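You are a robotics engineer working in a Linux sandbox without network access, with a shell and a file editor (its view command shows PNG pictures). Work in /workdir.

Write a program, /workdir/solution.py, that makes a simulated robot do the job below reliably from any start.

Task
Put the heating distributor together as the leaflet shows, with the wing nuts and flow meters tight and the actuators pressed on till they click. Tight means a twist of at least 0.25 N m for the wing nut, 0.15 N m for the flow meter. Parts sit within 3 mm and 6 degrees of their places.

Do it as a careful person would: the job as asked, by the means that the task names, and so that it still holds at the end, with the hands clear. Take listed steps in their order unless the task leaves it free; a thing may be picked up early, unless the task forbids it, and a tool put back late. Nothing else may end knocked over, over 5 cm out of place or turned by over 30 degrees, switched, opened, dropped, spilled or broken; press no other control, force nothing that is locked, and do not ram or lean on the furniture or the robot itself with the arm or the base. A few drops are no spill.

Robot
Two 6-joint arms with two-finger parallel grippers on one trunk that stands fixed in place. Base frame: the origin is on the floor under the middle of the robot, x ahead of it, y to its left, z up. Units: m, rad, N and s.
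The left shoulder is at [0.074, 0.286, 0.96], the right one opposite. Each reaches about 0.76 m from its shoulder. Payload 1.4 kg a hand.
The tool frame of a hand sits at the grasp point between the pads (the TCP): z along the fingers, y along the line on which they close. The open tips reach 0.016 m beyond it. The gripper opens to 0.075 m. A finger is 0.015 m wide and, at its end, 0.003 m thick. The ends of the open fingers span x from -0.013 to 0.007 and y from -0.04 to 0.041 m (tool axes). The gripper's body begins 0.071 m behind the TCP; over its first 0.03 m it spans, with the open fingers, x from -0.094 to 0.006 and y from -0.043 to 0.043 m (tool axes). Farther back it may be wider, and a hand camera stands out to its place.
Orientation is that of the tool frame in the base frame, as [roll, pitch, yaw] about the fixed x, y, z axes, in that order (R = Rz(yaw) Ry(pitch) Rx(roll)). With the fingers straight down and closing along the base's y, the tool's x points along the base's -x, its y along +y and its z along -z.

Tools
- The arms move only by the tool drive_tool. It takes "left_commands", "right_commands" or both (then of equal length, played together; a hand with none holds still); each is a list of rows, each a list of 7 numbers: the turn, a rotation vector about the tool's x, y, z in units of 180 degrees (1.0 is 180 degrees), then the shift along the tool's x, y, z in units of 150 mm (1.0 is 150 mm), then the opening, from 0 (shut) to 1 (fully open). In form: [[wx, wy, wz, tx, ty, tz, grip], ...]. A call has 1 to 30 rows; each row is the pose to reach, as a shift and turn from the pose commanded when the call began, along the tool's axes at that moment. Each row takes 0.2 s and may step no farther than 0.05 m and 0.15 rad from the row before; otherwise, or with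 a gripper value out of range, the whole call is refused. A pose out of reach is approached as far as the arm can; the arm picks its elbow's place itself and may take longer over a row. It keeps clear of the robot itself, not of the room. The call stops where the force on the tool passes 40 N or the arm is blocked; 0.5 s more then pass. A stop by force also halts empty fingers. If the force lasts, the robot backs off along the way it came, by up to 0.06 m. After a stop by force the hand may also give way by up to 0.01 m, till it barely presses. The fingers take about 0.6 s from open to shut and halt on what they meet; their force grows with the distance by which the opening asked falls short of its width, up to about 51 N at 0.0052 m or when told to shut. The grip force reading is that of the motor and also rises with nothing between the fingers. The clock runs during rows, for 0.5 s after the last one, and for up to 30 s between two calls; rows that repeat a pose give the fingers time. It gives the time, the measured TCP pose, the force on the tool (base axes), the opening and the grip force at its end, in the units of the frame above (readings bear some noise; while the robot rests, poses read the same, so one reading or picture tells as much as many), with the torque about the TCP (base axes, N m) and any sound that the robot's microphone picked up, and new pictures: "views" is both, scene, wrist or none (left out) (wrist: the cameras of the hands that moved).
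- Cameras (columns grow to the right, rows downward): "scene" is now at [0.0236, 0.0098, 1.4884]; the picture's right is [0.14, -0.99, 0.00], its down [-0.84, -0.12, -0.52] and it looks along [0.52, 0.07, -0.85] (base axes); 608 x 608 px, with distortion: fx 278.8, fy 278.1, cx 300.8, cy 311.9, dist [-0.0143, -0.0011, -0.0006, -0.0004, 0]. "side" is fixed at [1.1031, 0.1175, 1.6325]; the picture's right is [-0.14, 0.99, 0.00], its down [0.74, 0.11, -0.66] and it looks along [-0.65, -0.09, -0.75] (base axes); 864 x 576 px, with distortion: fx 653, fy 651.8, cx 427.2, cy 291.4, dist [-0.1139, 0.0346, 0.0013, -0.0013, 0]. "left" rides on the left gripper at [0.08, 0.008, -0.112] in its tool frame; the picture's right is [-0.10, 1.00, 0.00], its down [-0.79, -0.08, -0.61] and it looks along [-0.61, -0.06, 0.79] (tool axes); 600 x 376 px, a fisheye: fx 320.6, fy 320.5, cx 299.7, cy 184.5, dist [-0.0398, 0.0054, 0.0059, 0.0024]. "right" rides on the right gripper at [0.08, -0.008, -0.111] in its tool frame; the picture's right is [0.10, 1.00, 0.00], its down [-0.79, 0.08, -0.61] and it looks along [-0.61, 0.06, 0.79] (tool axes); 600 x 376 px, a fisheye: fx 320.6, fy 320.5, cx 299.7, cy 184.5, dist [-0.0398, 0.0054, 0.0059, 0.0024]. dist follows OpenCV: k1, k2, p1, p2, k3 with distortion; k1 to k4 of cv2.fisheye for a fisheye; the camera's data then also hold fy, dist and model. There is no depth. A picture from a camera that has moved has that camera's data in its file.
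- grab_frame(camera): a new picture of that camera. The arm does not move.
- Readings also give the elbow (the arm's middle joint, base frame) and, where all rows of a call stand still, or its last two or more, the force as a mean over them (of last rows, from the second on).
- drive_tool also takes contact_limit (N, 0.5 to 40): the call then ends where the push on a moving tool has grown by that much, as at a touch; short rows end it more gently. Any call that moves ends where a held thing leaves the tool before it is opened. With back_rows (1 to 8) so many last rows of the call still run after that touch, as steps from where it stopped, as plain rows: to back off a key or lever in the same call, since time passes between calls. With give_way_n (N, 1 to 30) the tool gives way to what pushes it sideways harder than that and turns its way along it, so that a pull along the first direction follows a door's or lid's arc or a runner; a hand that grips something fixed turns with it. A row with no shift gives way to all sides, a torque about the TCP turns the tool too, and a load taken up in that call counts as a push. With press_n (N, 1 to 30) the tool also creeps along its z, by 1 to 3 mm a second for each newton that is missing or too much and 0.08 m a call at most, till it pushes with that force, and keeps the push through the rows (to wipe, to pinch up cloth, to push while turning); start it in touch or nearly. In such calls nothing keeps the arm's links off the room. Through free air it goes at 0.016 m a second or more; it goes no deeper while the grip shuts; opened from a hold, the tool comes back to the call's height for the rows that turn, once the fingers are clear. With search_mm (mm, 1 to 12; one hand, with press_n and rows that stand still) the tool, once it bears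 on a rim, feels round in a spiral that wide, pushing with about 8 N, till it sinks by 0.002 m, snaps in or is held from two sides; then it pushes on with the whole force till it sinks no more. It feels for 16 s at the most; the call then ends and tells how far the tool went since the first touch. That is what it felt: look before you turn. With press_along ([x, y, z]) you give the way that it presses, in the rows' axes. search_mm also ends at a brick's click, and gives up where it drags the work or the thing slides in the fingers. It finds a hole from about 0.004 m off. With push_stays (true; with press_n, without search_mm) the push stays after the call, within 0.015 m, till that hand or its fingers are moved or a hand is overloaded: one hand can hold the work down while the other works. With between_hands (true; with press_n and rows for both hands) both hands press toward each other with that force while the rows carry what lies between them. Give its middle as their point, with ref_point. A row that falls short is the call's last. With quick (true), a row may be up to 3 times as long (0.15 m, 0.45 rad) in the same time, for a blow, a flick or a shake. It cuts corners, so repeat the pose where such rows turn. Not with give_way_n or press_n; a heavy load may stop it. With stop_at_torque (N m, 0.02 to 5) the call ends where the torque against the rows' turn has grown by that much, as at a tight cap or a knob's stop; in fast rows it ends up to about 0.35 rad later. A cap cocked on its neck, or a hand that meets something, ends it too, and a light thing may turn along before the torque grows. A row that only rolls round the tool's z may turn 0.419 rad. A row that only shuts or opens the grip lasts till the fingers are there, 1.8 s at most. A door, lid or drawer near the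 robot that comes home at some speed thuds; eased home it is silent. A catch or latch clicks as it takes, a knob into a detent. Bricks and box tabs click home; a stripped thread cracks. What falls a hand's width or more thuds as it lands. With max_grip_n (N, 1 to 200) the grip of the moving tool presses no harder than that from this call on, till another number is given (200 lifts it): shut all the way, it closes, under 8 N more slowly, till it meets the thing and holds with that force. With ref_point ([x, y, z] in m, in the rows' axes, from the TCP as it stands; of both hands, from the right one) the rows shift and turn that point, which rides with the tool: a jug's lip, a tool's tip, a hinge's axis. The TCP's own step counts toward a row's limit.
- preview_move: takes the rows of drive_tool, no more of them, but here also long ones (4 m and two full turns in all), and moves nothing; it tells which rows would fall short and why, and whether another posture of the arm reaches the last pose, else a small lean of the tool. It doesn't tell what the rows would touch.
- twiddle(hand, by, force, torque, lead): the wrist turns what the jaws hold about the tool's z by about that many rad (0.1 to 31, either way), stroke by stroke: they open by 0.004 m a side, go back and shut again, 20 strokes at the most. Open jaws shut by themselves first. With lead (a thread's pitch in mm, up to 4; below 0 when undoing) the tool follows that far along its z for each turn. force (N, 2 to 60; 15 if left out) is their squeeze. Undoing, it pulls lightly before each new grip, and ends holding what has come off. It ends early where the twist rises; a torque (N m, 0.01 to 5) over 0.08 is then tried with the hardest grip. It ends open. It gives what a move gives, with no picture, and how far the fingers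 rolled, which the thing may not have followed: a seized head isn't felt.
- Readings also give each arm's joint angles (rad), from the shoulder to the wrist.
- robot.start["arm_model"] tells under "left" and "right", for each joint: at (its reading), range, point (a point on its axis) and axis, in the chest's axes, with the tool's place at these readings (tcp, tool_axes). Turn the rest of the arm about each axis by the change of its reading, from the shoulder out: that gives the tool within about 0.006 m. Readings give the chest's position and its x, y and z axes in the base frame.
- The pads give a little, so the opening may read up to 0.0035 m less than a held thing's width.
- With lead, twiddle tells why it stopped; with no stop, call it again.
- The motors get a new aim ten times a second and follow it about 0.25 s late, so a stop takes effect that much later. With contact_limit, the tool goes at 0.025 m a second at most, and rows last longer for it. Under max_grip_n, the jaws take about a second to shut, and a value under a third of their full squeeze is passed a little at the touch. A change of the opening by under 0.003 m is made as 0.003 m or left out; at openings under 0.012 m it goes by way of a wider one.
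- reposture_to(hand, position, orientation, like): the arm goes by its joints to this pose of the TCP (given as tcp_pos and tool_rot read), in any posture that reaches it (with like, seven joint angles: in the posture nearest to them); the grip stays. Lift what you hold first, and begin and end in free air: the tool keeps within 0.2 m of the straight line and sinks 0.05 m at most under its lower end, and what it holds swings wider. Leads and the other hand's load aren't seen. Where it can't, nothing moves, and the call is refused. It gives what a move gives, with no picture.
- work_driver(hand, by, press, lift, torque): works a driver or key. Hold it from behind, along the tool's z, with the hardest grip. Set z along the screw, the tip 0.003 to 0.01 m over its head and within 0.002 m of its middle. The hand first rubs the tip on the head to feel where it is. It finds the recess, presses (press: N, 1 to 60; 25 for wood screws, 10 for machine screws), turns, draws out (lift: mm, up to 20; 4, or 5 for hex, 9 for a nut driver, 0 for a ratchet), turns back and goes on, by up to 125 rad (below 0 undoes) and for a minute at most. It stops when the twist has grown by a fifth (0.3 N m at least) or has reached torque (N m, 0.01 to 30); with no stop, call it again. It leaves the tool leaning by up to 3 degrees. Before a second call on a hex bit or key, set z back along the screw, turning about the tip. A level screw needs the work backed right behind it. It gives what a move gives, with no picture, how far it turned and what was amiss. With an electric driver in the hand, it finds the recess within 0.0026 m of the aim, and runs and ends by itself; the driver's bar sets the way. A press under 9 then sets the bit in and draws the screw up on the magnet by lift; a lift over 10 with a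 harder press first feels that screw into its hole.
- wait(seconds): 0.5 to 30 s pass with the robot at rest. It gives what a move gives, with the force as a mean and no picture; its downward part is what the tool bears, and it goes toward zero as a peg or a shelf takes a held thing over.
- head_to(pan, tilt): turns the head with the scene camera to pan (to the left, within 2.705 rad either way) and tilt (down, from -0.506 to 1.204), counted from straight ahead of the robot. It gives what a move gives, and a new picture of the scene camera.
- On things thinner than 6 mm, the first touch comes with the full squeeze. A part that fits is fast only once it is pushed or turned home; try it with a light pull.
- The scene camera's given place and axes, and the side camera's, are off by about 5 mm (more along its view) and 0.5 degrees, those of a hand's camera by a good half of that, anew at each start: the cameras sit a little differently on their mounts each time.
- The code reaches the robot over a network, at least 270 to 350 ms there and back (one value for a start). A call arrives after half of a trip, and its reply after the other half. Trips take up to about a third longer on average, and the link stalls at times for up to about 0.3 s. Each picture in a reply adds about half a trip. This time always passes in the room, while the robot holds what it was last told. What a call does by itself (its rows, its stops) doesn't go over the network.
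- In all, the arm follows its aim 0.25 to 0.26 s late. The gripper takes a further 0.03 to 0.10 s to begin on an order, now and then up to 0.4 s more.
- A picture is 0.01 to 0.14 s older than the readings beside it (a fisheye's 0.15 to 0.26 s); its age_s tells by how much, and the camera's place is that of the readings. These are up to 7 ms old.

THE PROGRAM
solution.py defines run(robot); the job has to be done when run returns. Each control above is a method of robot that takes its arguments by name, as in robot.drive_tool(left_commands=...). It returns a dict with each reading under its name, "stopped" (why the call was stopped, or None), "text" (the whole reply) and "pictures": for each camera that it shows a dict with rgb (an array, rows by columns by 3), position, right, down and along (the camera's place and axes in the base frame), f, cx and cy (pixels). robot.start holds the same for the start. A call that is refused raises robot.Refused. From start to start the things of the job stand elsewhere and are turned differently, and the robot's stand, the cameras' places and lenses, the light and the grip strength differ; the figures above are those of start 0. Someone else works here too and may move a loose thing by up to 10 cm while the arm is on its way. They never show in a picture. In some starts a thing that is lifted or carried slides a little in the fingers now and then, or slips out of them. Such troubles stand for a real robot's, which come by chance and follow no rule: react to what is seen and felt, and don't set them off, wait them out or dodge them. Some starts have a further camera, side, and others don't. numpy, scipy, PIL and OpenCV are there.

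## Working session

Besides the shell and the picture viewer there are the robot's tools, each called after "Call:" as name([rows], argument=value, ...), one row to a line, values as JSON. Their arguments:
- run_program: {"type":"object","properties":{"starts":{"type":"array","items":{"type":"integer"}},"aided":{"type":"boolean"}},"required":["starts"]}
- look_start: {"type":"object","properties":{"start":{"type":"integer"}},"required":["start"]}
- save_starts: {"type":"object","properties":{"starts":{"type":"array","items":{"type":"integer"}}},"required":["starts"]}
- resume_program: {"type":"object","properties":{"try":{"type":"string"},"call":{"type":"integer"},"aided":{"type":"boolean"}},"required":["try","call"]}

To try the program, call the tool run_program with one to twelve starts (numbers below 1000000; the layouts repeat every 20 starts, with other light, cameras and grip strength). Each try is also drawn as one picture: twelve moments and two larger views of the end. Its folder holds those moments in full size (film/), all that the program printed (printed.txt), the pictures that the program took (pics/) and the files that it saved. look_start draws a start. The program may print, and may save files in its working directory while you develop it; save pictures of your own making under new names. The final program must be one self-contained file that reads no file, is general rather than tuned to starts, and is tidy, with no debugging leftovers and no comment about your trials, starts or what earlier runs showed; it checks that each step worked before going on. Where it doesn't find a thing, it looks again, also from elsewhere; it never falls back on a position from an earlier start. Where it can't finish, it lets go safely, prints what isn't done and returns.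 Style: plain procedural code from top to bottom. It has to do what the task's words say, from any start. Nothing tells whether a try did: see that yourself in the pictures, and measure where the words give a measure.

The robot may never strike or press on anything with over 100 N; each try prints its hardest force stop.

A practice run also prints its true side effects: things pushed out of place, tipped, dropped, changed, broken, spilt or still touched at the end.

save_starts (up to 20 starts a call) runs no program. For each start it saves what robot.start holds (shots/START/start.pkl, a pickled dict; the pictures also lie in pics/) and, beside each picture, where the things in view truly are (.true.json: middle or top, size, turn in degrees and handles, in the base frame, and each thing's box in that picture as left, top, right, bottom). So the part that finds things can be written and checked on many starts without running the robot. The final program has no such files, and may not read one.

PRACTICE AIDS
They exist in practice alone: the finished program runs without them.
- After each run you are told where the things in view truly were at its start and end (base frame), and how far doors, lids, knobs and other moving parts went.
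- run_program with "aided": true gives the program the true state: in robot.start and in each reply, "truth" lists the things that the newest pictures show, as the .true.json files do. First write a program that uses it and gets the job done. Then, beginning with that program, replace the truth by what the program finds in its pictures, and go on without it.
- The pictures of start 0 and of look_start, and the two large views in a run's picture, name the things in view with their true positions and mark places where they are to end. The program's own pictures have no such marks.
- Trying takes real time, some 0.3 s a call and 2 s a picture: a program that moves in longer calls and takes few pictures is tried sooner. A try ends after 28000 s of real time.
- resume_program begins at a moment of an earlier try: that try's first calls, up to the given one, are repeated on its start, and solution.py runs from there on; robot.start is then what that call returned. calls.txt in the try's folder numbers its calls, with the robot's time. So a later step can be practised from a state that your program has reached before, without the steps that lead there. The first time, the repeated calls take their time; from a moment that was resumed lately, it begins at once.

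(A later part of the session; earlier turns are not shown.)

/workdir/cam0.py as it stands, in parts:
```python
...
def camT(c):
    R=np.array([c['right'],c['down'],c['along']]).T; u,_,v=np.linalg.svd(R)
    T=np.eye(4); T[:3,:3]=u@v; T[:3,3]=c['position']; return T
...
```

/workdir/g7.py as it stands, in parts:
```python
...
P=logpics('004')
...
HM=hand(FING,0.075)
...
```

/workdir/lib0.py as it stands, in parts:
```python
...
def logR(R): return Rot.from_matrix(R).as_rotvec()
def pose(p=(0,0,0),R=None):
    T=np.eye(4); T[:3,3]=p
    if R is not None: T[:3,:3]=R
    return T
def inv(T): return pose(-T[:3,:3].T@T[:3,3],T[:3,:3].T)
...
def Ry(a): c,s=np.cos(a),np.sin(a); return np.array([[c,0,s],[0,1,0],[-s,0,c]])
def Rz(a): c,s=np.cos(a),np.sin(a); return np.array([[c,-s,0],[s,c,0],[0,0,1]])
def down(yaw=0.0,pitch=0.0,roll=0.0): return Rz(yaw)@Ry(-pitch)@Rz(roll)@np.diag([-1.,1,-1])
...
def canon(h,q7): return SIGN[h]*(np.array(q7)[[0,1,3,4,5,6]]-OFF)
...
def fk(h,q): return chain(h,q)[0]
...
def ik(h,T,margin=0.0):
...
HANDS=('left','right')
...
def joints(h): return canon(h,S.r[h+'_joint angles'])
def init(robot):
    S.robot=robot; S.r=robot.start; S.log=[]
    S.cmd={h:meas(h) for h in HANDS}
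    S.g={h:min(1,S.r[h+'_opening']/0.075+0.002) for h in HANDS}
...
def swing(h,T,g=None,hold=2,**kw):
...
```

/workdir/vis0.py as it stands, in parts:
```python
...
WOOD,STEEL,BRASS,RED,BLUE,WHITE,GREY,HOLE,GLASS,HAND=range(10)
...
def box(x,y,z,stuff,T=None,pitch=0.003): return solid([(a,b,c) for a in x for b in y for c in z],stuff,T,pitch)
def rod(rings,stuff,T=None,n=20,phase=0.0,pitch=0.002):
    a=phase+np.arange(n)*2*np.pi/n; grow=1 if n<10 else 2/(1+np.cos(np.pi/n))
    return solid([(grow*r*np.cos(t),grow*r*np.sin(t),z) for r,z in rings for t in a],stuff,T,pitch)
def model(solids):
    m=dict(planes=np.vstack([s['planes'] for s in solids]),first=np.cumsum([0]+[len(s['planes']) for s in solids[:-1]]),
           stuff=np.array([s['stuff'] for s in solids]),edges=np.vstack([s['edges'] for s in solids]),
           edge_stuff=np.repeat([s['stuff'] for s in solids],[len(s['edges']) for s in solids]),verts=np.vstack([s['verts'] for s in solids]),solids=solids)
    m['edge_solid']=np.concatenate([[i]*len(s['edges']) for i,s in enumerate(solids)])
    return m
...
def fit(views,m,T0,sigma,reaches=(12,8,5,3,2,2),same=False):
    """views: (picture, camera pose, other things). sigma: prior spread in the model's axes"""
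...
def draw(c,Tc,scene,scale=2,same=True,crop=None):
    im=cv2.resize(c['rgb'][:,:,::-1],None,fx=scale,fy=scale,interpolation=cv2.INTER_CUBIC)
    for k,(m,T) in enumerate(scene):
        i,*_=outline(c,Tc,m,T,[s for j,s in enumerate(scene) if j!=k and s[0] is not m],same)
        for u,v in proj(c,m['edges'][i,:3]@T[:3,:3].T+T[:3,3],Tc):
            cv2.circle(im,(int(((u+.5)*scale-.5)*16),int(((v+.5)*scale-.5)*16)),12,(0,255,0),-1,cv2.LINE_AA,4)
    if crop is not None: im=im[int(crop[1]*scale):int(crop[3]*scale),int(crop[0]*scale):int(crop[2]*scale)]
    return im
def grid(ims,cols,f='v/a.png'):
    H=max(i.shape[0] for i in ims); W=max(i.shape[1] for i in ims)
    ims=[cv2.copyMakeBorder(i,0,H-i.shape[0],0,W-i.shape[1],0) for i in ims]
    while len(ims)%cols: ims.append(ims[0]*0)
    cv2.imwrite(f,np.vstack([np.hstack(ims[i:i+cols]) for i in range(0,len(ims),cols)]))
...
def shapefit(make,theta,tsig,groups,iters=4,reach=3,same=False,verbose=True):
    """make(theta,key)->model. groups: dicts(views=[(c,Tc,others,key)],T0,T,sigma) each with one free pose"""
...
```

View /workdir/v/a.png

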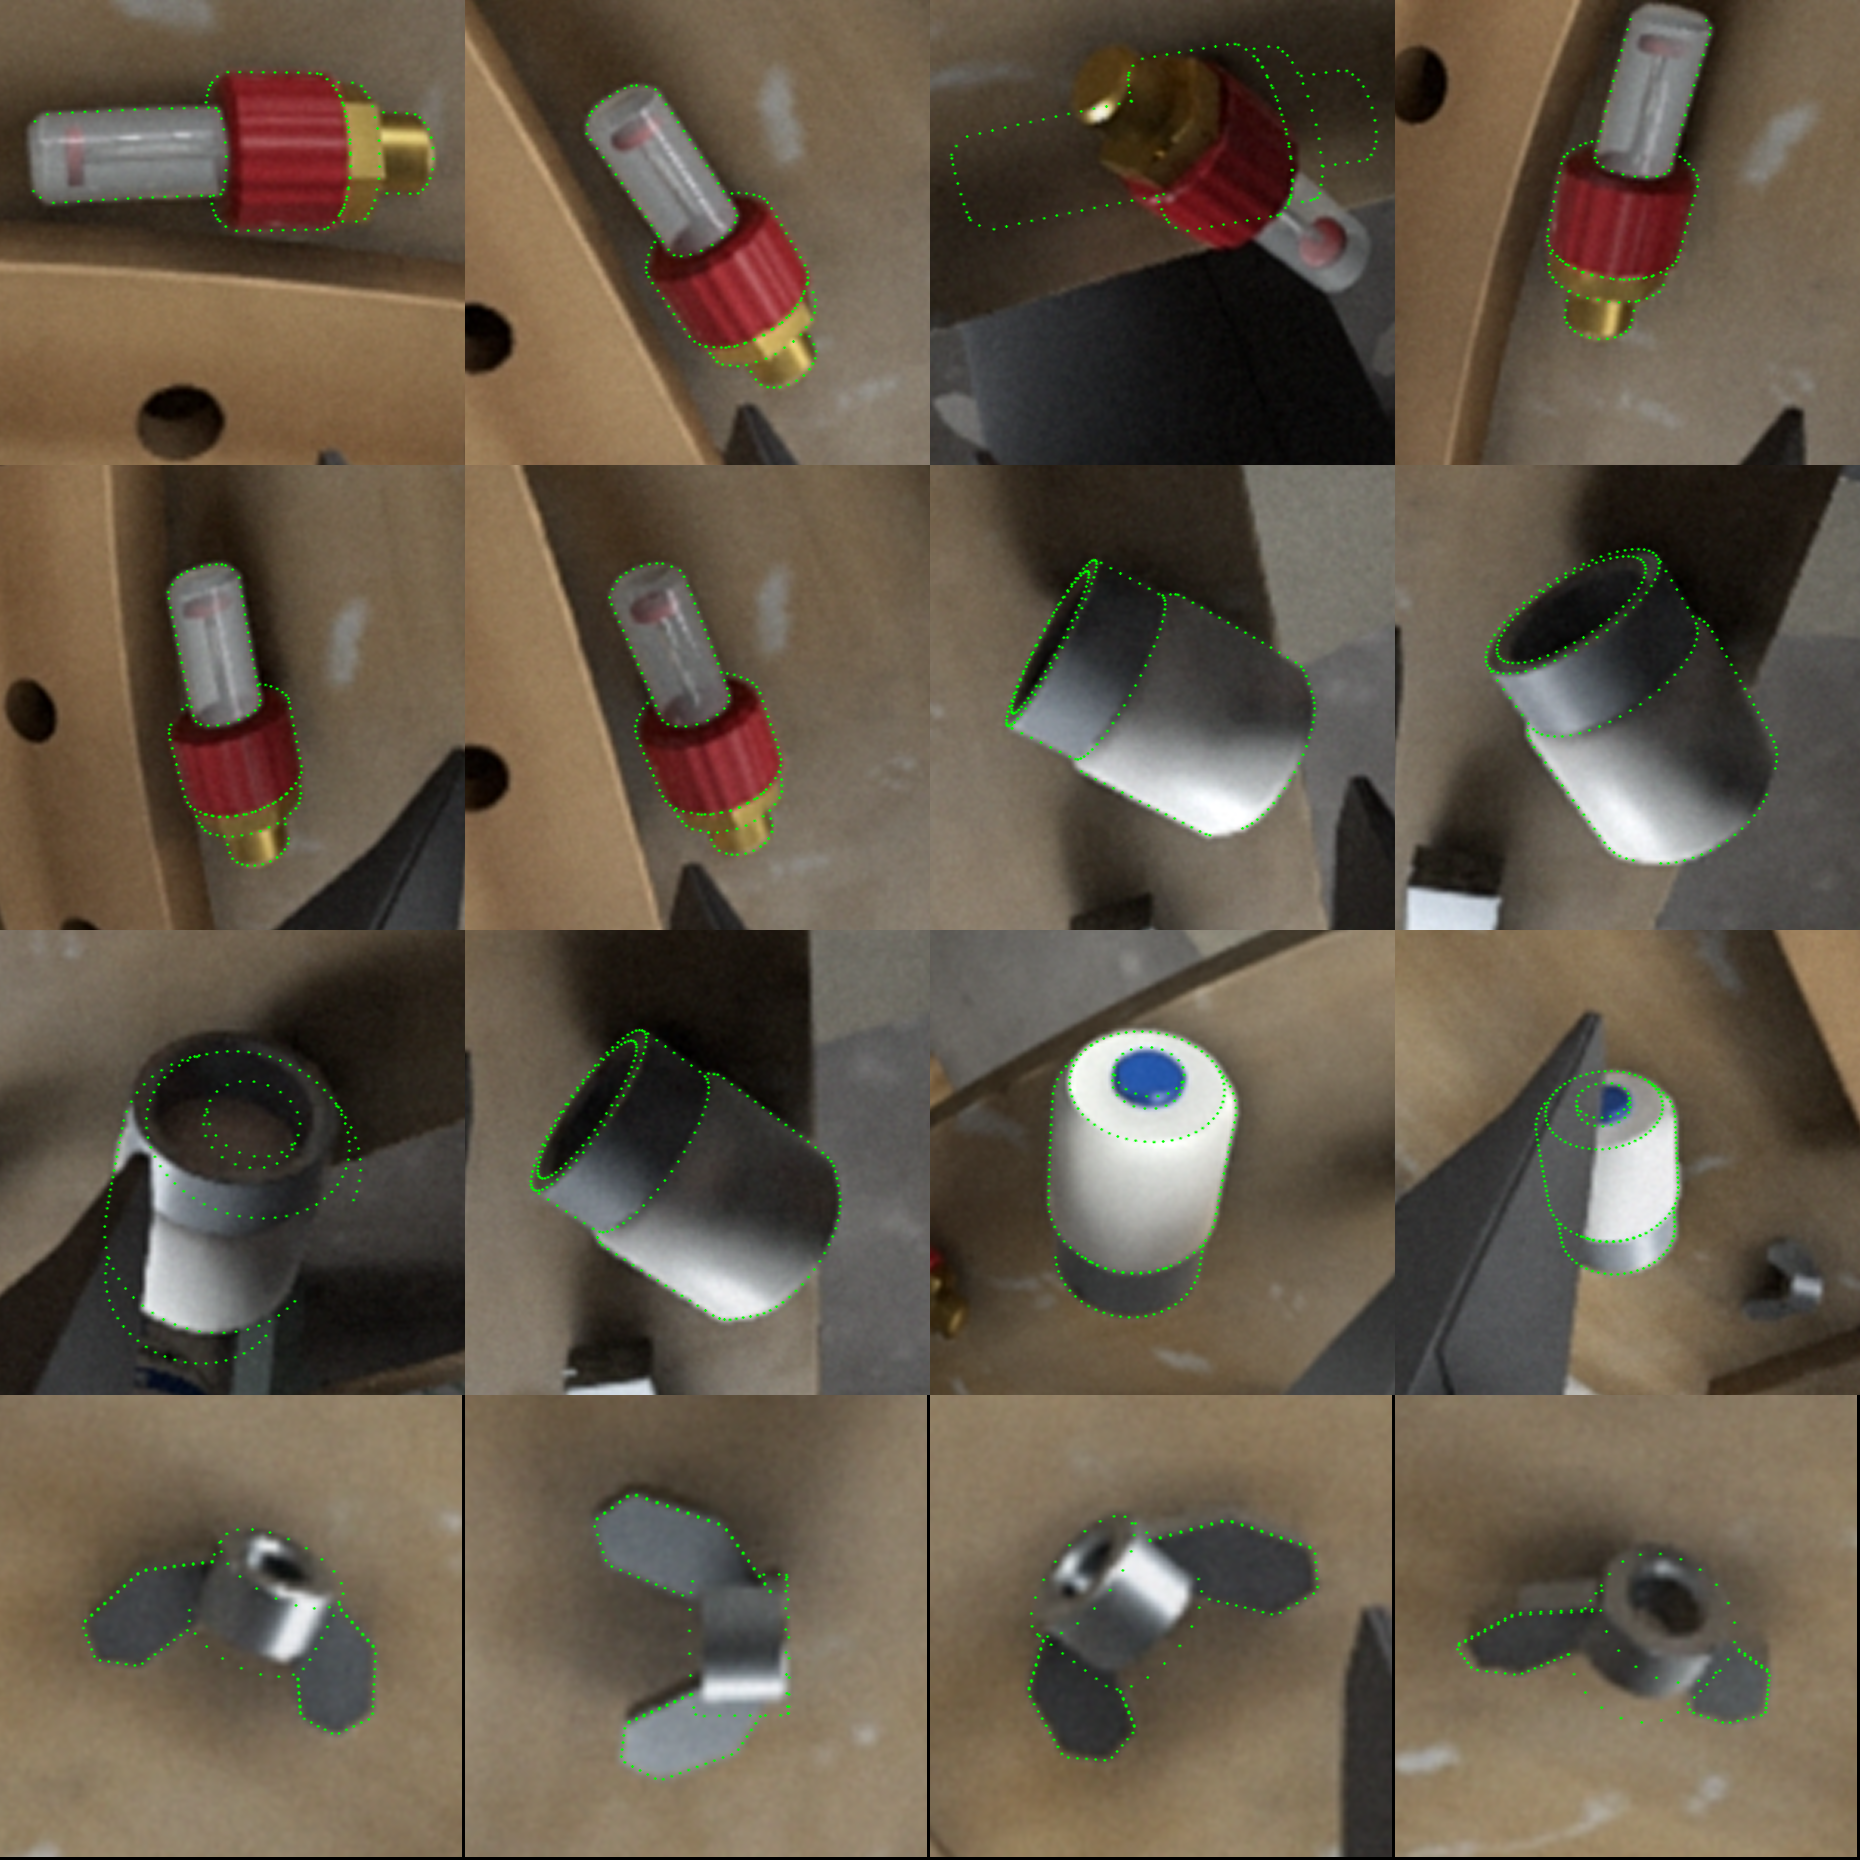

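```bash
cd /workdir && cat > g8.py <<'E'
from g7 import *
def bar(t,key=0):
    t=np.array(t)/1000; a=t[0]; X=pose(R=Ry(np.pi/2)); col=RED if key==0 else BLUE
    S=[box((t[1],t[2]),(-a,a),(-a,a),STEEL,pitch=0.006)]
    for x in (-t[3],0,t[3]):
        S.append(rod([(t[4+key],a),(t[4+key],t[6+key])],BRASS,pose((x,0,0))))
        if key==0: S.append(rod([(t[8],t[6]-.0002),(t[8],t[6]+.0001)],HOLE,pose((x,0,0))))
        S.append(rod([(t[9],t[10]),(t[9],-a)],BRASS,pose((x,0,0))))
    S.append(rod([(t[11],t[2]),(t[11],t[12])],BRASS,X,n=6,phase=PH))
    S.append(rod([(t[11],t[13]),(t[11],t[1])],BRASS,X,n=6,phase=PH))
    S.append(rod([(t[14],t[15]),(t[14],t[13])],STEEL,X))
    S.append(box((t[16],t[17]),(-t[18],t[18]),(t[19],t[20]),col))
    for s in (-1,1): S.append(box((-t[21],t[21]),(s*a,s*(a+.0003)),(t[22],t[23]),col,pitch=0.005))
    return model(S)
PH=0
th=[17,-125,125,50,13,13,30,30,7,8,-38,21,135,-135,14,-175,-175,-125,6,28,38,90,-5,5]
if __name__=='__main__':
    ims=[]
    for k in (13,14,15,16,17,18,19,20):
        c=P[k]; Tc=camT(c); sc=[]
        for key,p in ((0,(0.427,0.666)),(1,(0.425,0.754))):
            m=bar(th,key); T0=pose([p[0]+.02,p[1],0.796],Rz(np.radians(1)))
            T,q,n,H=fit([(c,Tc,[(HM,c['tool'])])],m,T0,[.01]*3+[.04]*3,(20,14,10,8,5,3,2,2)); sc.append((m,T)); print(k,key,round(q,2),T[:3,3])
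        ims.append(draw(c,Tc,sc,1.6,True,(0,0,600,280)))
    grid(ims,2)
E
python3 g8.py
```

```text
13 0 0.53 [0.4394 0.6577 0.7886]
13 1 0.48 [0.4439 0.749  0.7893]
14 0 0.47 [0.4406 0.6603 0.7913]
14 1 0.42 [0.4414 0.7471 0.7952]
15 0 0.62 [0.4433 0.662  0.7903]
15 1 0.65 [0.4453 0.7512 0.7953]
16 0 0.48 [0.4447 0.6657 0.7876]
16 1 0.36 [0.4463 0.7543 0.7918]
17 0 0.42 [0.445  0.6625 0.7876]
17 1 0.55 [0.445  0.7518 0.7932]
18 0 0.39 [0.4427 0.6525 0.7858]
18 1 0.42 [0.4468 0.7455 0.783 ]
19 0 0.45 [0.4431 0.6532 0.7893]
19 1 0.5 [0.4463 0.7439 0.7898]
20 0 0.32 [0.4494 0.6524 0.7895]
20 1 0.21 [0.4481 0.7443 0.7955]
```

View /workdir/v/a.png

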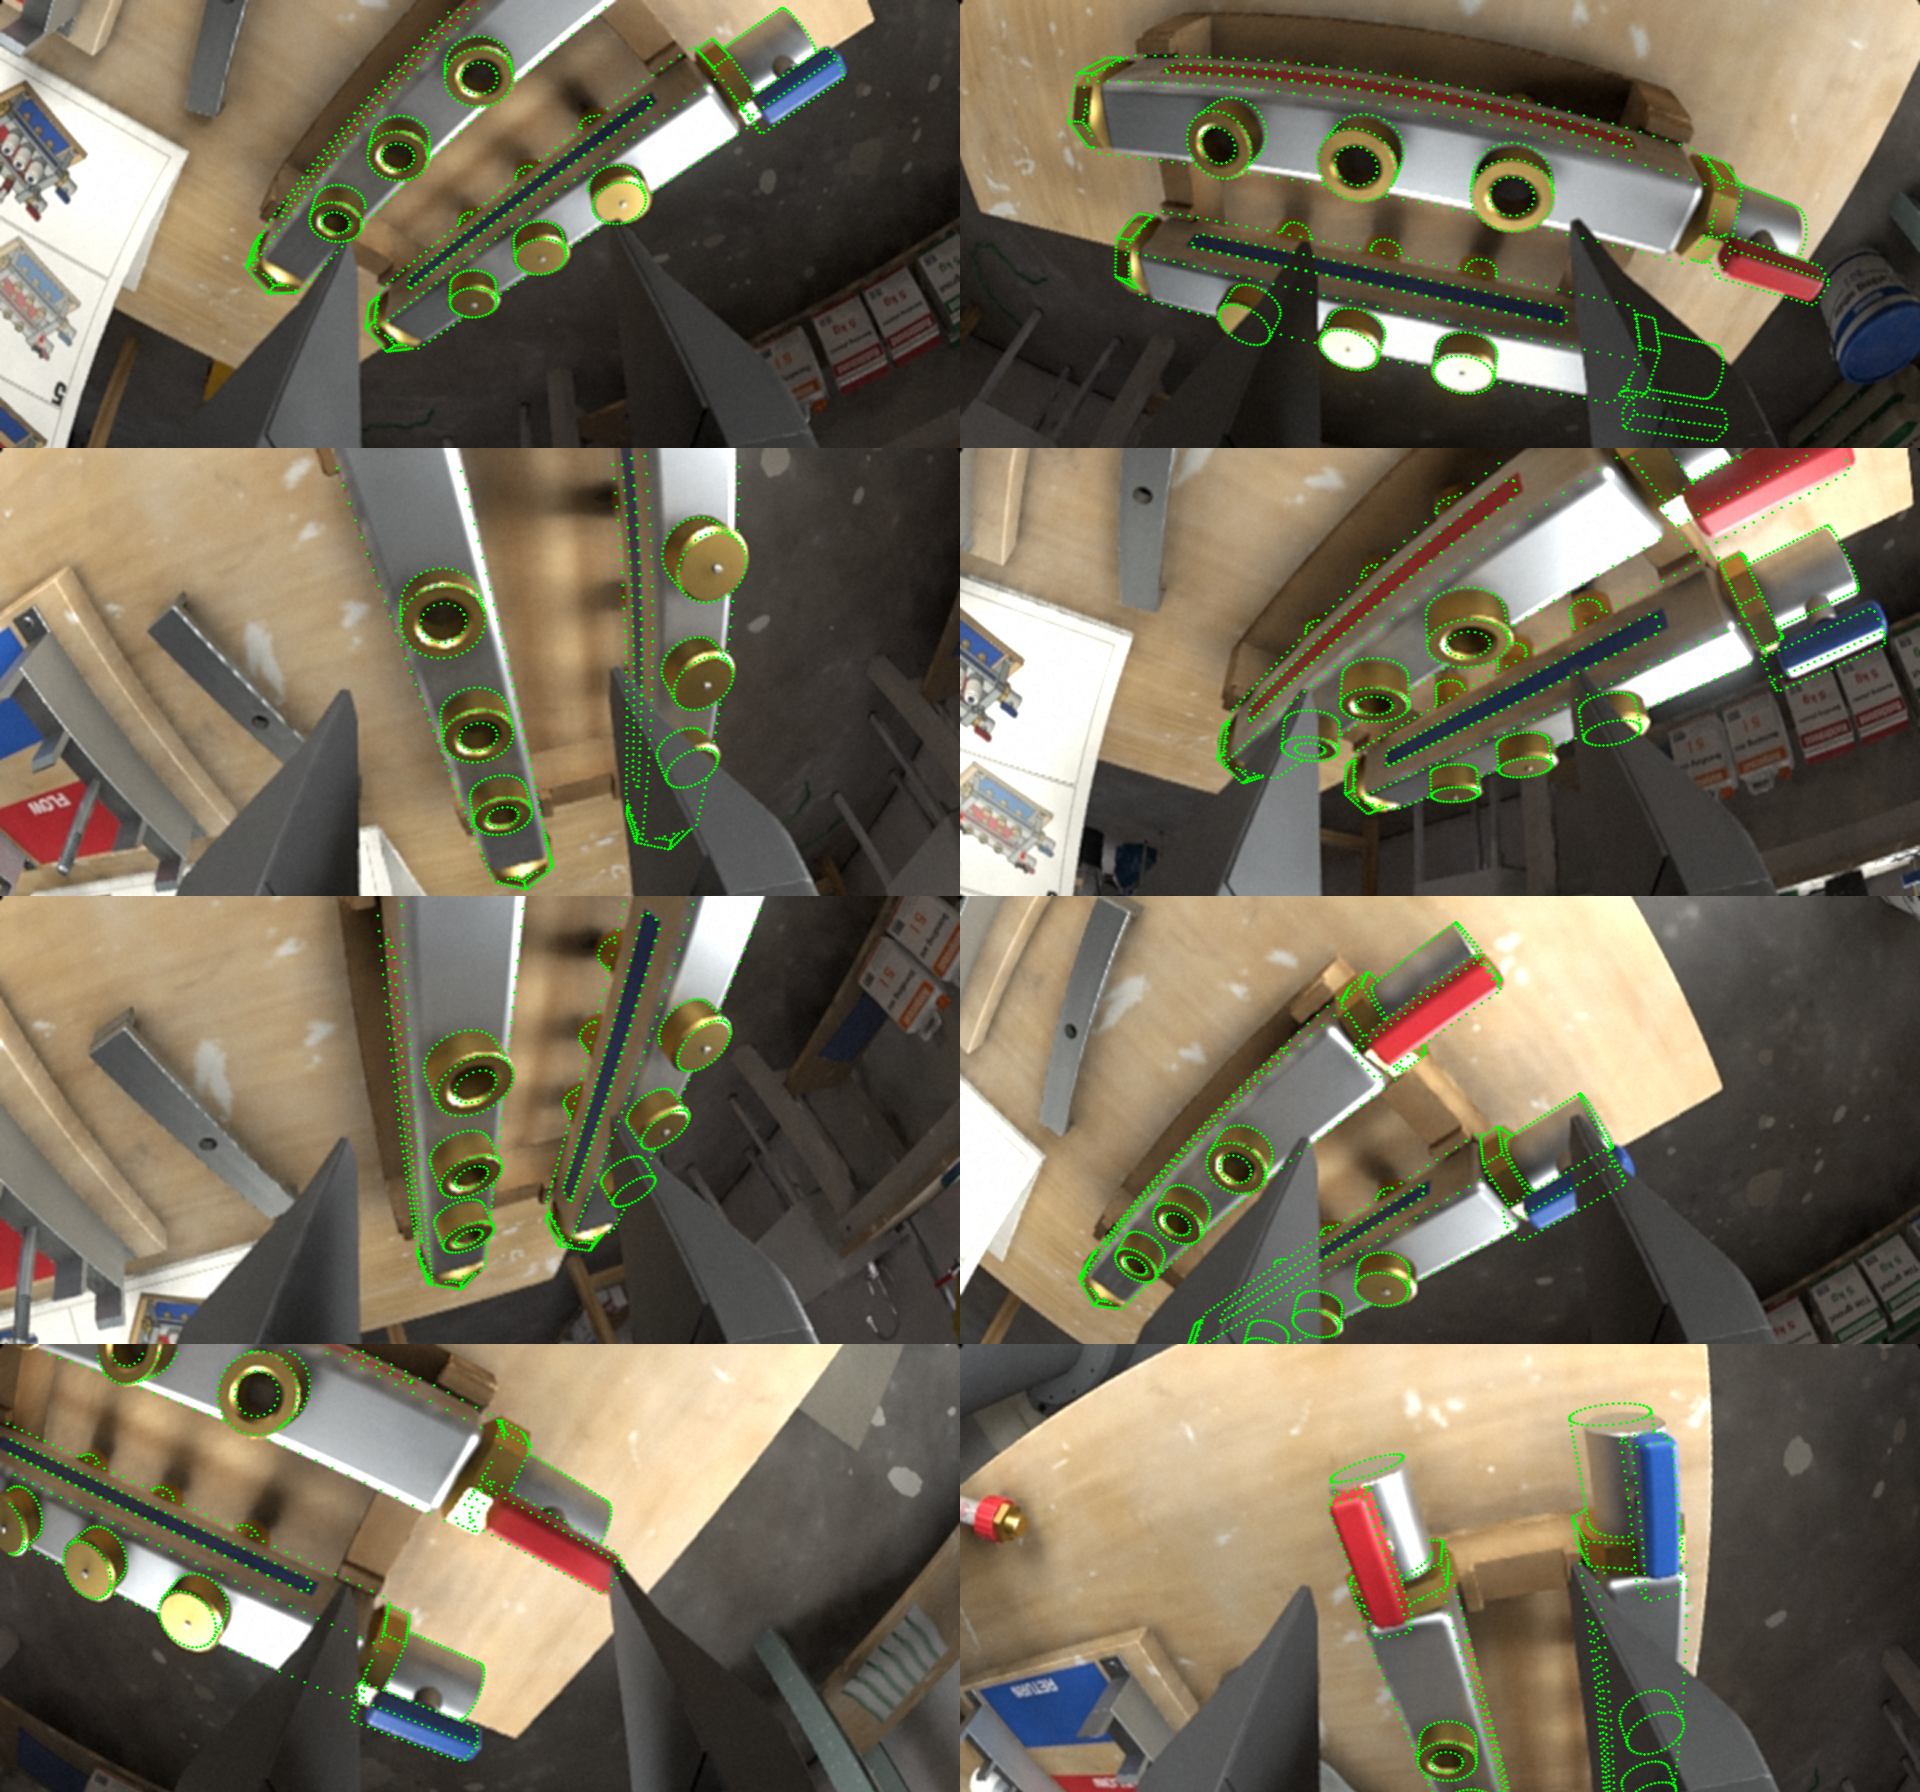

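```bash
cd /workdir && cat > g9.py <<'E'
from g8 import *
G=[]
for k in (13,14,15,16,17,18,19,20):
    c=P[k]; Tc=camT(c)
    for key,p in ((0,(0.427,0.666)),(1,(0.425,0.754))):
        m=bar(th,key); T0=pose([p[0]+.02,p[1],0.792],Rz(np.radians(1)))
        T,q,n,H=fit([(c,Tc,[(HM,c['tool'])])],m,T0,[.01]*3+[.04]*3,(20,14,10,8,5,3,2,2))
        if q>0.3: G.append(dict(views=[(c,Tc,[(HM,c['tool'])],key)],T0=T0,T=T,sigma=[.01]*3+[.04]*3))
sg=[1,3,3,0,1,1,3,3,1,1,4,1,3,3,2,4,5,5,2,4,4,5,2,2]
for reach in (5,3,2): th=shapefit(bar,th,sg,G,3,reach,same=reach<4)
print('a x0 x1 pitch r_red r_blue top_red top_blue bore rstub zstub hex hexend hex0 rvalve xvalve lever0 lever1 leverw lz0 lz1 stripe s0 s1')
for g in G: print(g['T'][:3,3],end=' ')
grid([draw(g['views'][0][0],g['views'][0][1],[(bar(th,g['views'][0][3]),g['T'])],1.6,True,(0,0,600,280)) for g in G[2:10]],2)
E
python3 g9.py
```

```text
reach 5 rms 0.567 w 0.34 [  15.89 -119.77  122.21   50.     12.78   13.52   27.44   27.4     6.75    9.45  -41.7    20.5   131.45 -130.71   13.22 -168.   -171.2  -127.05    5.2
   23.71   33.27   90.26   -7.18    2.79] sd [0.06 0.34 0.77 0.05 0.07 0.17 0.18 0.11 0.17 0.38 0.13 0.41 0.29 0.28 0.47 0.49 0.34 0.13 0.34 0.35 0.28 0.15 0.15]
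reach 3 rms 0.41 w 0.28 [  15.9  -119.38  121.24   50.     12.71   13.87   27.61   26.79    6.78    9.72  -42.16   20.51  131.31 -130.41   13.18 -167.74 -171.17 -127.05    5.23
   23.67   33.41   90.08   -7.57    2.65] sd [0.05 0.24 0.53 0.04 0.06 0.13 0.14 0.11 0.12 0.27 0.12 0.38 0.23 0.24 0.35 0.39 0.28 0.09 0.33 0.23 0.22 0.14 0.12]
reach 2 rms 0.296 w 0.24 [  15.96 -119.37  120.54   50.     12.71   14.02   27.72   26.48    6.7     9.8   -42.47   20.51  131.23 -130.51   13.25 -167.9  -171.39 -127.09    5.29
   23.72   33.45   90.13   -7.74    2.55] sd [0.06 0.26 0.6  0.04 0.06 0.14 0.15 0.14 0.12 0.29 0.13 0.43 0.25 0.27 0.38 0.41 0.3  0.1  0.37 0.23 0.25 0.15 0.13]
a x0 x1 pitch r_red r_blue top_red top_blue bore rstub zstub hex hexend hex0 rvalve xvalve lever0 lever1 leverw lz0 lz1 stripe s0 s1
[0.4374 0.6572 0.794 ] [0.4399 0.7451 0.7969] [0.4402 0.6586 0.7951] [0.4427 0.7467 0.7974] [0.4398 0.6632 0.7967] [0.4443 0.7501 0.7986] [0.4413 0.6635 0.7923] [0.4415 0.7507 0.7968] [0.4411 0.6621 0.7926] [0.4428 0.7505 0.797 ] [0.4356 0.6511 0.7943] [0.4384 0.7398 0.7938] [0.4406 0.652  0.7942] [0.443  0.7408 0.7957] [0.4402 0.654  0.7951] 
```

View /workdir/v/a.png

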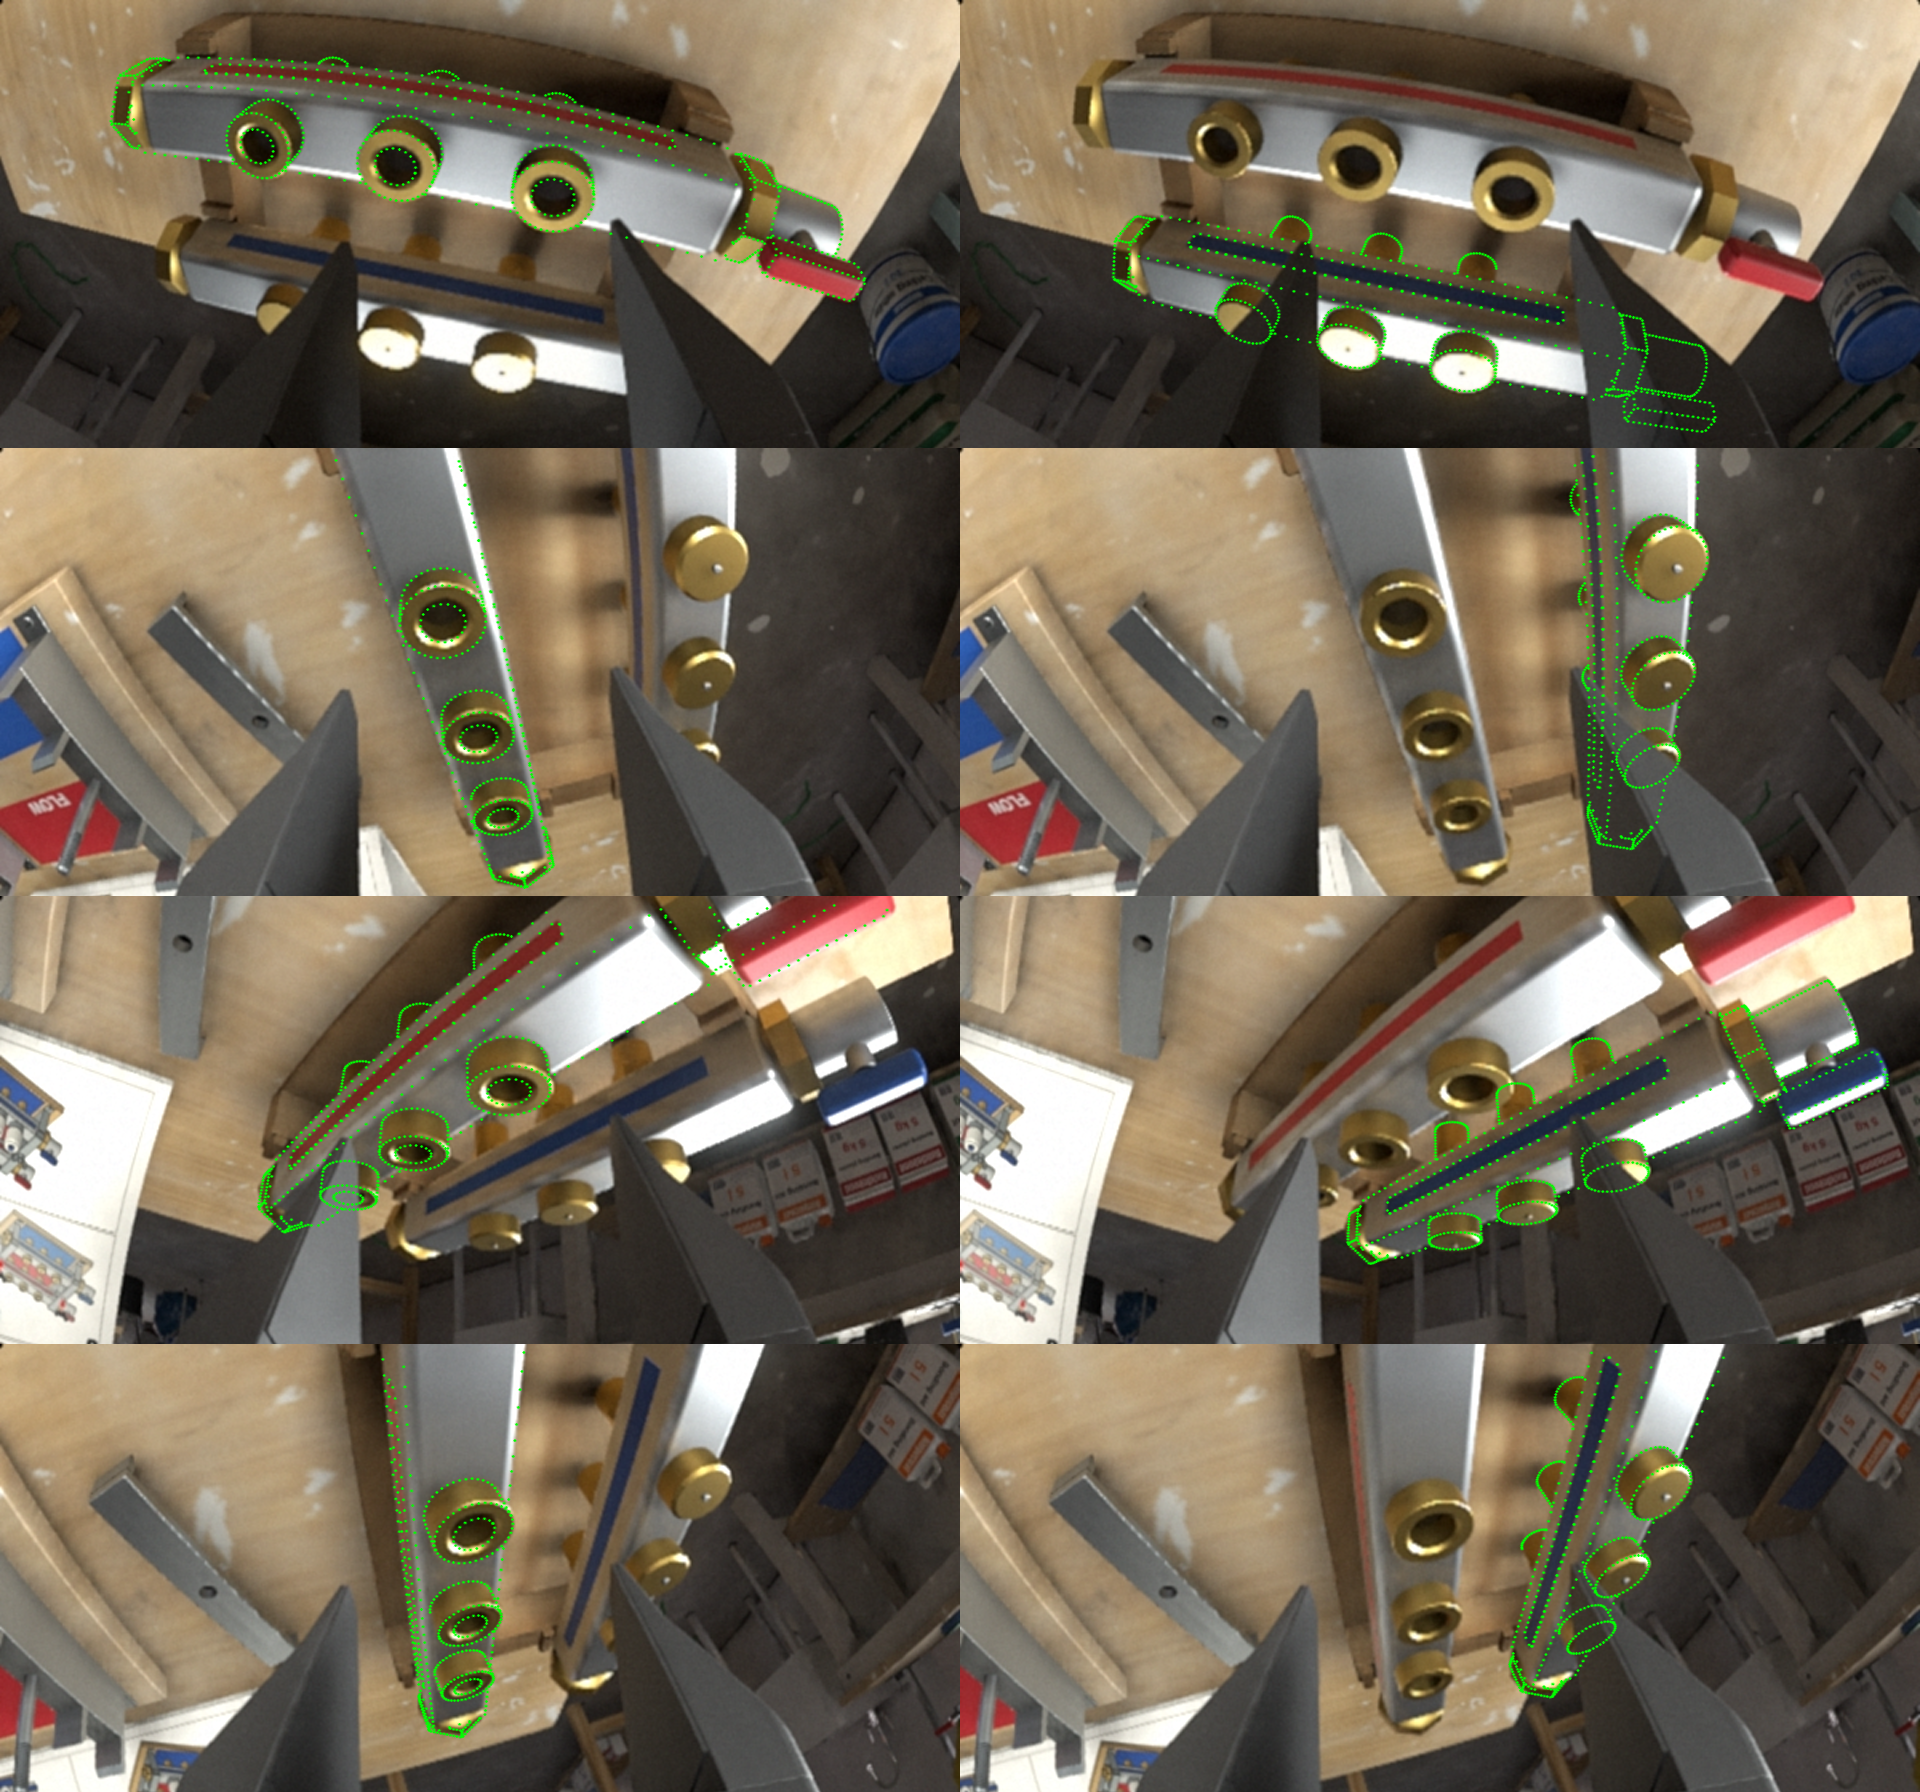

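```bash
cd /workdir
cat c4.py; python3 - <<'E'
from vis0 import *
import glob
for run in ('006_start1','006_start25','006_start3','004_start5'):
    L=pickle.load(open(f'runs/{run}/log.pkl','rb'))
    for h in HANDS:
        E=[e for e in L if e['h']==h]
        if len(E)<10: continue
        q=np.array([canon(h,e['r'][h+'_joint angles']) for e in E]); c=np.array([ik(h,e['cmd'],-1) for e in E])
        dq=np.diff(q,axis=0); lead=(c-q)[1:]*1000
        print(run,h,len(E))
        for j in range(6):
            p=lead[dq[:,j]>0.01,j]; m=lead[dq[:,j]<-0.01,j]
            print('  j',j,'plus %.1f sd %.1f'%(p.mean(),p.std()),'minus %.1f sd %.1f'%(m.mean(),m.std()))
E
```

```text
from vis0 import *
from scipy.optimize import least_squares
out=pickle.load(open('cal.pkl','rb'))
for r in out['006_start3','right'][:8]:
    print(r['q'].round(2),(r['qc']-r['q']).round(3),np.r_[(r['tool'][:3,3]-r['meas'][:3,3])*1000,np.degrees(logR(r['tool'][:3,:3]@r['meas'][:3,:3].T))].round(1))
def grav(h,q):
    T,J=chain(h,q); pts=[(J[1][0]+J[2][0])/2,(J[2][0]+J[3][0])/2,J[3][0],J[4][0],T[:3,3]+T[:3,:3]@[-0.044,0,-0.09]]; ms=[1.5,1.0,0.4,0.4,0.7]; first=[1,2,3,4,5]
    return np.array([sum(m*np.cross(p-o,[0,0,-9.81])@a for p,m,f in zip(pts,ms,first) if f>=j) for j,(o,a) in enumerate(J)])
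def solve(keys,use,verbose=True):
    nk=len(keys)
    def res(x,raw=False):
        R=[]
        for i,k in enumerate(keys):
            p=x[18+i*15:33+i*15]; h=k[1]
            for r in out[k]:
                if 'g' not in r: r['g']=grav(h,r['q']); r['L']=np.linalg.cholesky(np.linalg.inv(np.linalg.inv(r['H'])/8+np.diag([1e-4]*3+[5e-4]*3)**2)).T
                q=r['q']+p[:6]+use[0]*x[:6]*r['g']+use[1]*x[6:12]*np.clip((r['qc']-r['q'])/[.005,.02,.015,.012,.012,.012],-1,1)+use[2]*x[12:18]*np.tanh(r['g']/[1,.5,.5,.05,.05,.05])
                tool=fk(h,q)@step(p[6:12]); T0=r['T0']@step([p[12],p[13],0,0,0,p[14]])
                e=twist(inv(inv(r['tool'])@r['T0'])@inv(tool)@T0)
                R.append(e if raw else r['L']@e)
            if not raw: R.append(p/np.array([.05]*6+[.001]*3+[.004]*3+[.0004,.0004,.005]))
        return np.array(R) if raw else np.r_[np.concatenate(R),x[:18]/0.05]
    s=least_squares(res,np.zeros(18+15*nk),x_scale=0.01,max_nfev=6); x=s.x; R=res(x,True)*1000
    print(use,'cost',round(2*s.cost/R.size,2),'rms',R.std(0).round(2))
    print(' flex',(x[:6]*1000).round(1),'dir',(x[6:12]*1000).round(1),'gsign',(x[12:18]*1000).round(1))
    if verbose:
        for i,k in enumerate(keys): print('  ',k,np.degrees(x[18+i*15:24+i*15]).round(2),(x[24+i*15:33+i*15]*1000).round(1))
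if __name__=='__main__':
  for k in (('006_start1','left'),('006_start25','left'),('006_start3','left'),('006_start3','right')):
    solve([k],(0,0,0)); solve([k],(1,1,0))
006_start1 left 31
  j 0 plus 2.2 sd 3.9 minus -2.4 sd 3.4
  j 1 plus 23.9 sd 6.0 minus -22.0 sd 3.7
  j 2 plus 13.0 sd 2.8 minus -27.3 sd 10.0
  j 3 plus 17.8 sd 7.7 minus -12.8 sd 3.1
  j 4 plus 12.5 sd 2.8 minus -14.8 sd 2.1
  j 5 plus 13.3 sd 2.2 minus -12.4 sd 2.2
006_start1 right 13
  j 0 plus 2.8 sd 3.0 minus -3.6 sd 2.5
  j 1 plus 20.4 sd 4.6 minus -24.0 sd 3.4
  j 2 plus 16.6 sd 6.2 minus -15.8 sd 3.2
  j 3 plus 11.2 sd 2.9 minus -18.4 sd 0.7
  j 4 plus 17.0 sd 3.7 minus -13.4 sd 3.0
  j 5 plus 14.1 sd 1.9 minus -12.0 sd 2.3
006_start25 left 40
  j 0 plus 2.7 sd 2.7 minus -4.4 sd 3.0
  j 1 plus 19.3 sd 3.1 minus -16.7 sd 3.9
  j 2 plus 14.0 sd 3.7 minus -22.1 sd 5.0
  j 3 plus 10.6 sd 5.7 minus -12.3 sd 4.2
  j 4 plus 13.4 sd 3.2 minus -16.8 sd 2.1
  j 5 plus 12.5 sd 3.4 minus -11.9 sd 4.1
006_start3 left 40
  j 0 plus 5.4 sd 2.6 minus -4.4 sd 2.7
  j 1 plus 18.3 sd 6.2 minus -22.3 sd 5.2
  j 2 plus 12.6 sd 9.1 minus -17.0 sd 9.3
  j 3 plus 10.8 sd 5.7 minus -14.7 sd 4.7
  j 4 plus 13.5 sd 3.6 minus -14.1 sd 3.9
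  j 5 plus 14.3 sd 1.6 minus -12.7 sd 3.0
006_start3 right 40
  j 0 plus -3.6 sd 2.6 minus -12.4 sd 3.9
  j 1 plus 29.9 sd 10.6 minus -34.5 sd 5.0
  j 2 plus -10.5 sd 14.8 minus -62.7 sd 30.4
  j 3 plus 6.4 sd 18.2 minus -22.8 sd 21.3
  j 4 plus 5.2 sd 10.2 minus -23.3 sd 12.6
  j 5 plus 19.4 sd 4.8 minus -7.9 sd 3.1
004_start5 left 31
  j 0 plus 38.6 sd 90.2 minus 4.6 sd 52.3
  j 1 plus -8.4 sd 144.6 minus -29.8 sd 21.8
  j 2 plus 20.7 sd 23.6 minus -16.5 sd 130.1
  j 3 plus -3.2 sd 81.8 minus -24.2 sd 34.6
  j 4 plus -2.4 sd 11.3 minus -8.3 sd 0.0
  j 5 plus 184.6 sd 286.9 minus -12.6 sd 4.7
004_start5 right 19
  j 0 plus 10.8 sd 17.6 minus -39.0 sd 228.5
  j 1 plus -274.4 sd 485.0 minus -170.3 sd 149.7
  j 2 plus 188.0 sd 260.2 minus 564.1 sd 663.6
  j 3 plus -155.8 sd 178.7 minus -159.2 sd 206.5
  j 4 plus 47.3 sd 127.5 minus 355.3 sd 28.5
  j 5 plus 691.5 sd 519.2 minus 336.9 sd 635.2
```

```bash
cd /workdir && cat > exp.py <<'E'
def run(robot):
    init(robot); out=[]
    for h,T in (('left',pose([0.42,0.3,0.95],down(0,0))),('right',pose([0.55,-0.3,0.95],down(0,0.7,0.8)))):
        swing(h,T); q0=ik(h,T)
        seq=list(np.arange(0,.0451,.005))+list(np.arange(.04,-.0451,-.005))+list(np.arange(-.04,.0301,.005))+[.031,.032,.033,.034,.035,.036,.038,.040,.040,.040,-.02,.04,-.02,.04,-.015,.035]
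        sg=np.array([1,1,-1,1,1,1.])
        for d in seq:
            q=q0+d*sg; S.r=None
            Ci=inv(S.cmd[h]); T=fk(h,q); D=Ci@T; row=np.r_[logR(D[:3,:3])/np.pi,D[:3,3]/0.15]
            S.r=robot.drive_tool(**{h+'_commands':[list(row*.5)+[1.0],list(row)+[1.0],list(row)+[1.0]]}); S.cmd[h]=T
            out.append((h,d,(joints(h)-q0)*sg,S.r[h+'_ft_force'],S.r[h+'_wrist_torque'],S.r['time']))
        S.r=robot.wait(seconds=5); out.append((h,d,(joints(h)-q0)*sg,S.r[h+'_ft_force'],S.r[h+'_wrist_torque'],S.r['time']))
    pickle.dump(out,open('log.pkl','wb'))
E
cat lib0.py exp.py > solution.py
```

```text
(no output)
```

Call:
run_program(starts=[5])

```text
start 5: the program ran to its end; ended at 188 s after 122 calls; force stops 0; side effects: none; picture: runs/007_start5/film.png
truly, at the start (base frame, m): distributor stand middle [0.44, 0.36, 0.793], turned -90.0 degrees; red flow bar middle [0.427, 0.666, 0.788], turned 1.0 degrees; blue return bar middle [0.425, 0.754, 0.788], turned 1.0 degrees; clamp strap middle [0.46, 0.556, 0.747], turned 105.0 degrees; clamp strap middle [0.249, 0.259, 0.747], turned 7.0 degrees; wing nut middle [0.474, 0.187, 0.748], turned 38.0 degrees; wing nut middle [0.461, -0.073, 0.748], turned 108.0 degrees; flow meter middle [0.234, 0.421, 0.753], turned -122.0 degrees; valve actuator middle [0.483, 0.108, 0.76], turned 54.0 degrees; flow meter middle [0.323, 0.08, 0.753], turned 175.0 degrees; valve actuator middle [0.231, 0.123, 0.76], turned -45.0 degrees; flow meter middle [0.233, -0.012, 0.753], turned -145.0 degrees; valve actuator middle [0.585, 0.066, 0.76], turned 93.0 degrees; meter holder middle [0.368, 0.066, 0.751], turned -102.0 degrees; thumb screw middle [0.3, -0.195, 0.762], turned -90.0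 degrees; thumb screw middle [0.3, -0.237, 0.762], turned -90.0 degrees
truly, at the end (base frame, m): distributor stand middle [0.44, 0.36, 0.793], turned -90.0 degrees; red flow bar middle [0.427, 0.666, 0.788], turned 1.0 degrees; blue return bar middle [0.425, 0.754, 0.788], turned 1.0 degrees; clamp strap middle [0.46, 0.556, 0.747], turned 105.0 degrees; clamp strap middle [0.249, 0.259, 0.747], turned 7.0 degrees; wing nut middle [0.474, 0.187, 0.748], turned 38.0 degrees; wing nut middle [0.461, -0.073, 0.748], turned 108.0 degrees; flow meter middle [0.234, 0.421, 0.753], turned -122.0 degrees; valve actuator middle [0.483, 0.108, 0.76], turned 54.0 degrees; flow meter middle [0.323, 0.08, 0.753], turned 175.0 degrees; valve actuator middle [0.231, 0.123, 0.76], turned -45.0 degrees; flow meter middle [0.233, -0.012, 0.753], turned -145.0 degrees; valve actuator middle [0.585, 0.066, 0.76], turned 93.0 degrees; fuse board cover middle [0.467, -0.285, 0.763], turned -90.0 degrees; distributor leaflet middle [0.68, 0.373, 0.873], turned -88.0 degrees; thumb screw middle [0.3, -0.279, 0.762], turned -90.0 degrees
 l t2.1 p [0.4156 0.3036 0.9518] err [-4.4  3.6  1.8] [ 0.3 -0.6 -0.6] F [-7.5, 0.9, -2.2] o 0.075 0.2 
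 r t96.2 p [ 0.5506 -0.2985  0.9404] err [ 0.6  1.5 -9.6] [ 0.7  1.8 -0.3] F [7.2, 0.5, 1.0] o 0.075 0.1
```

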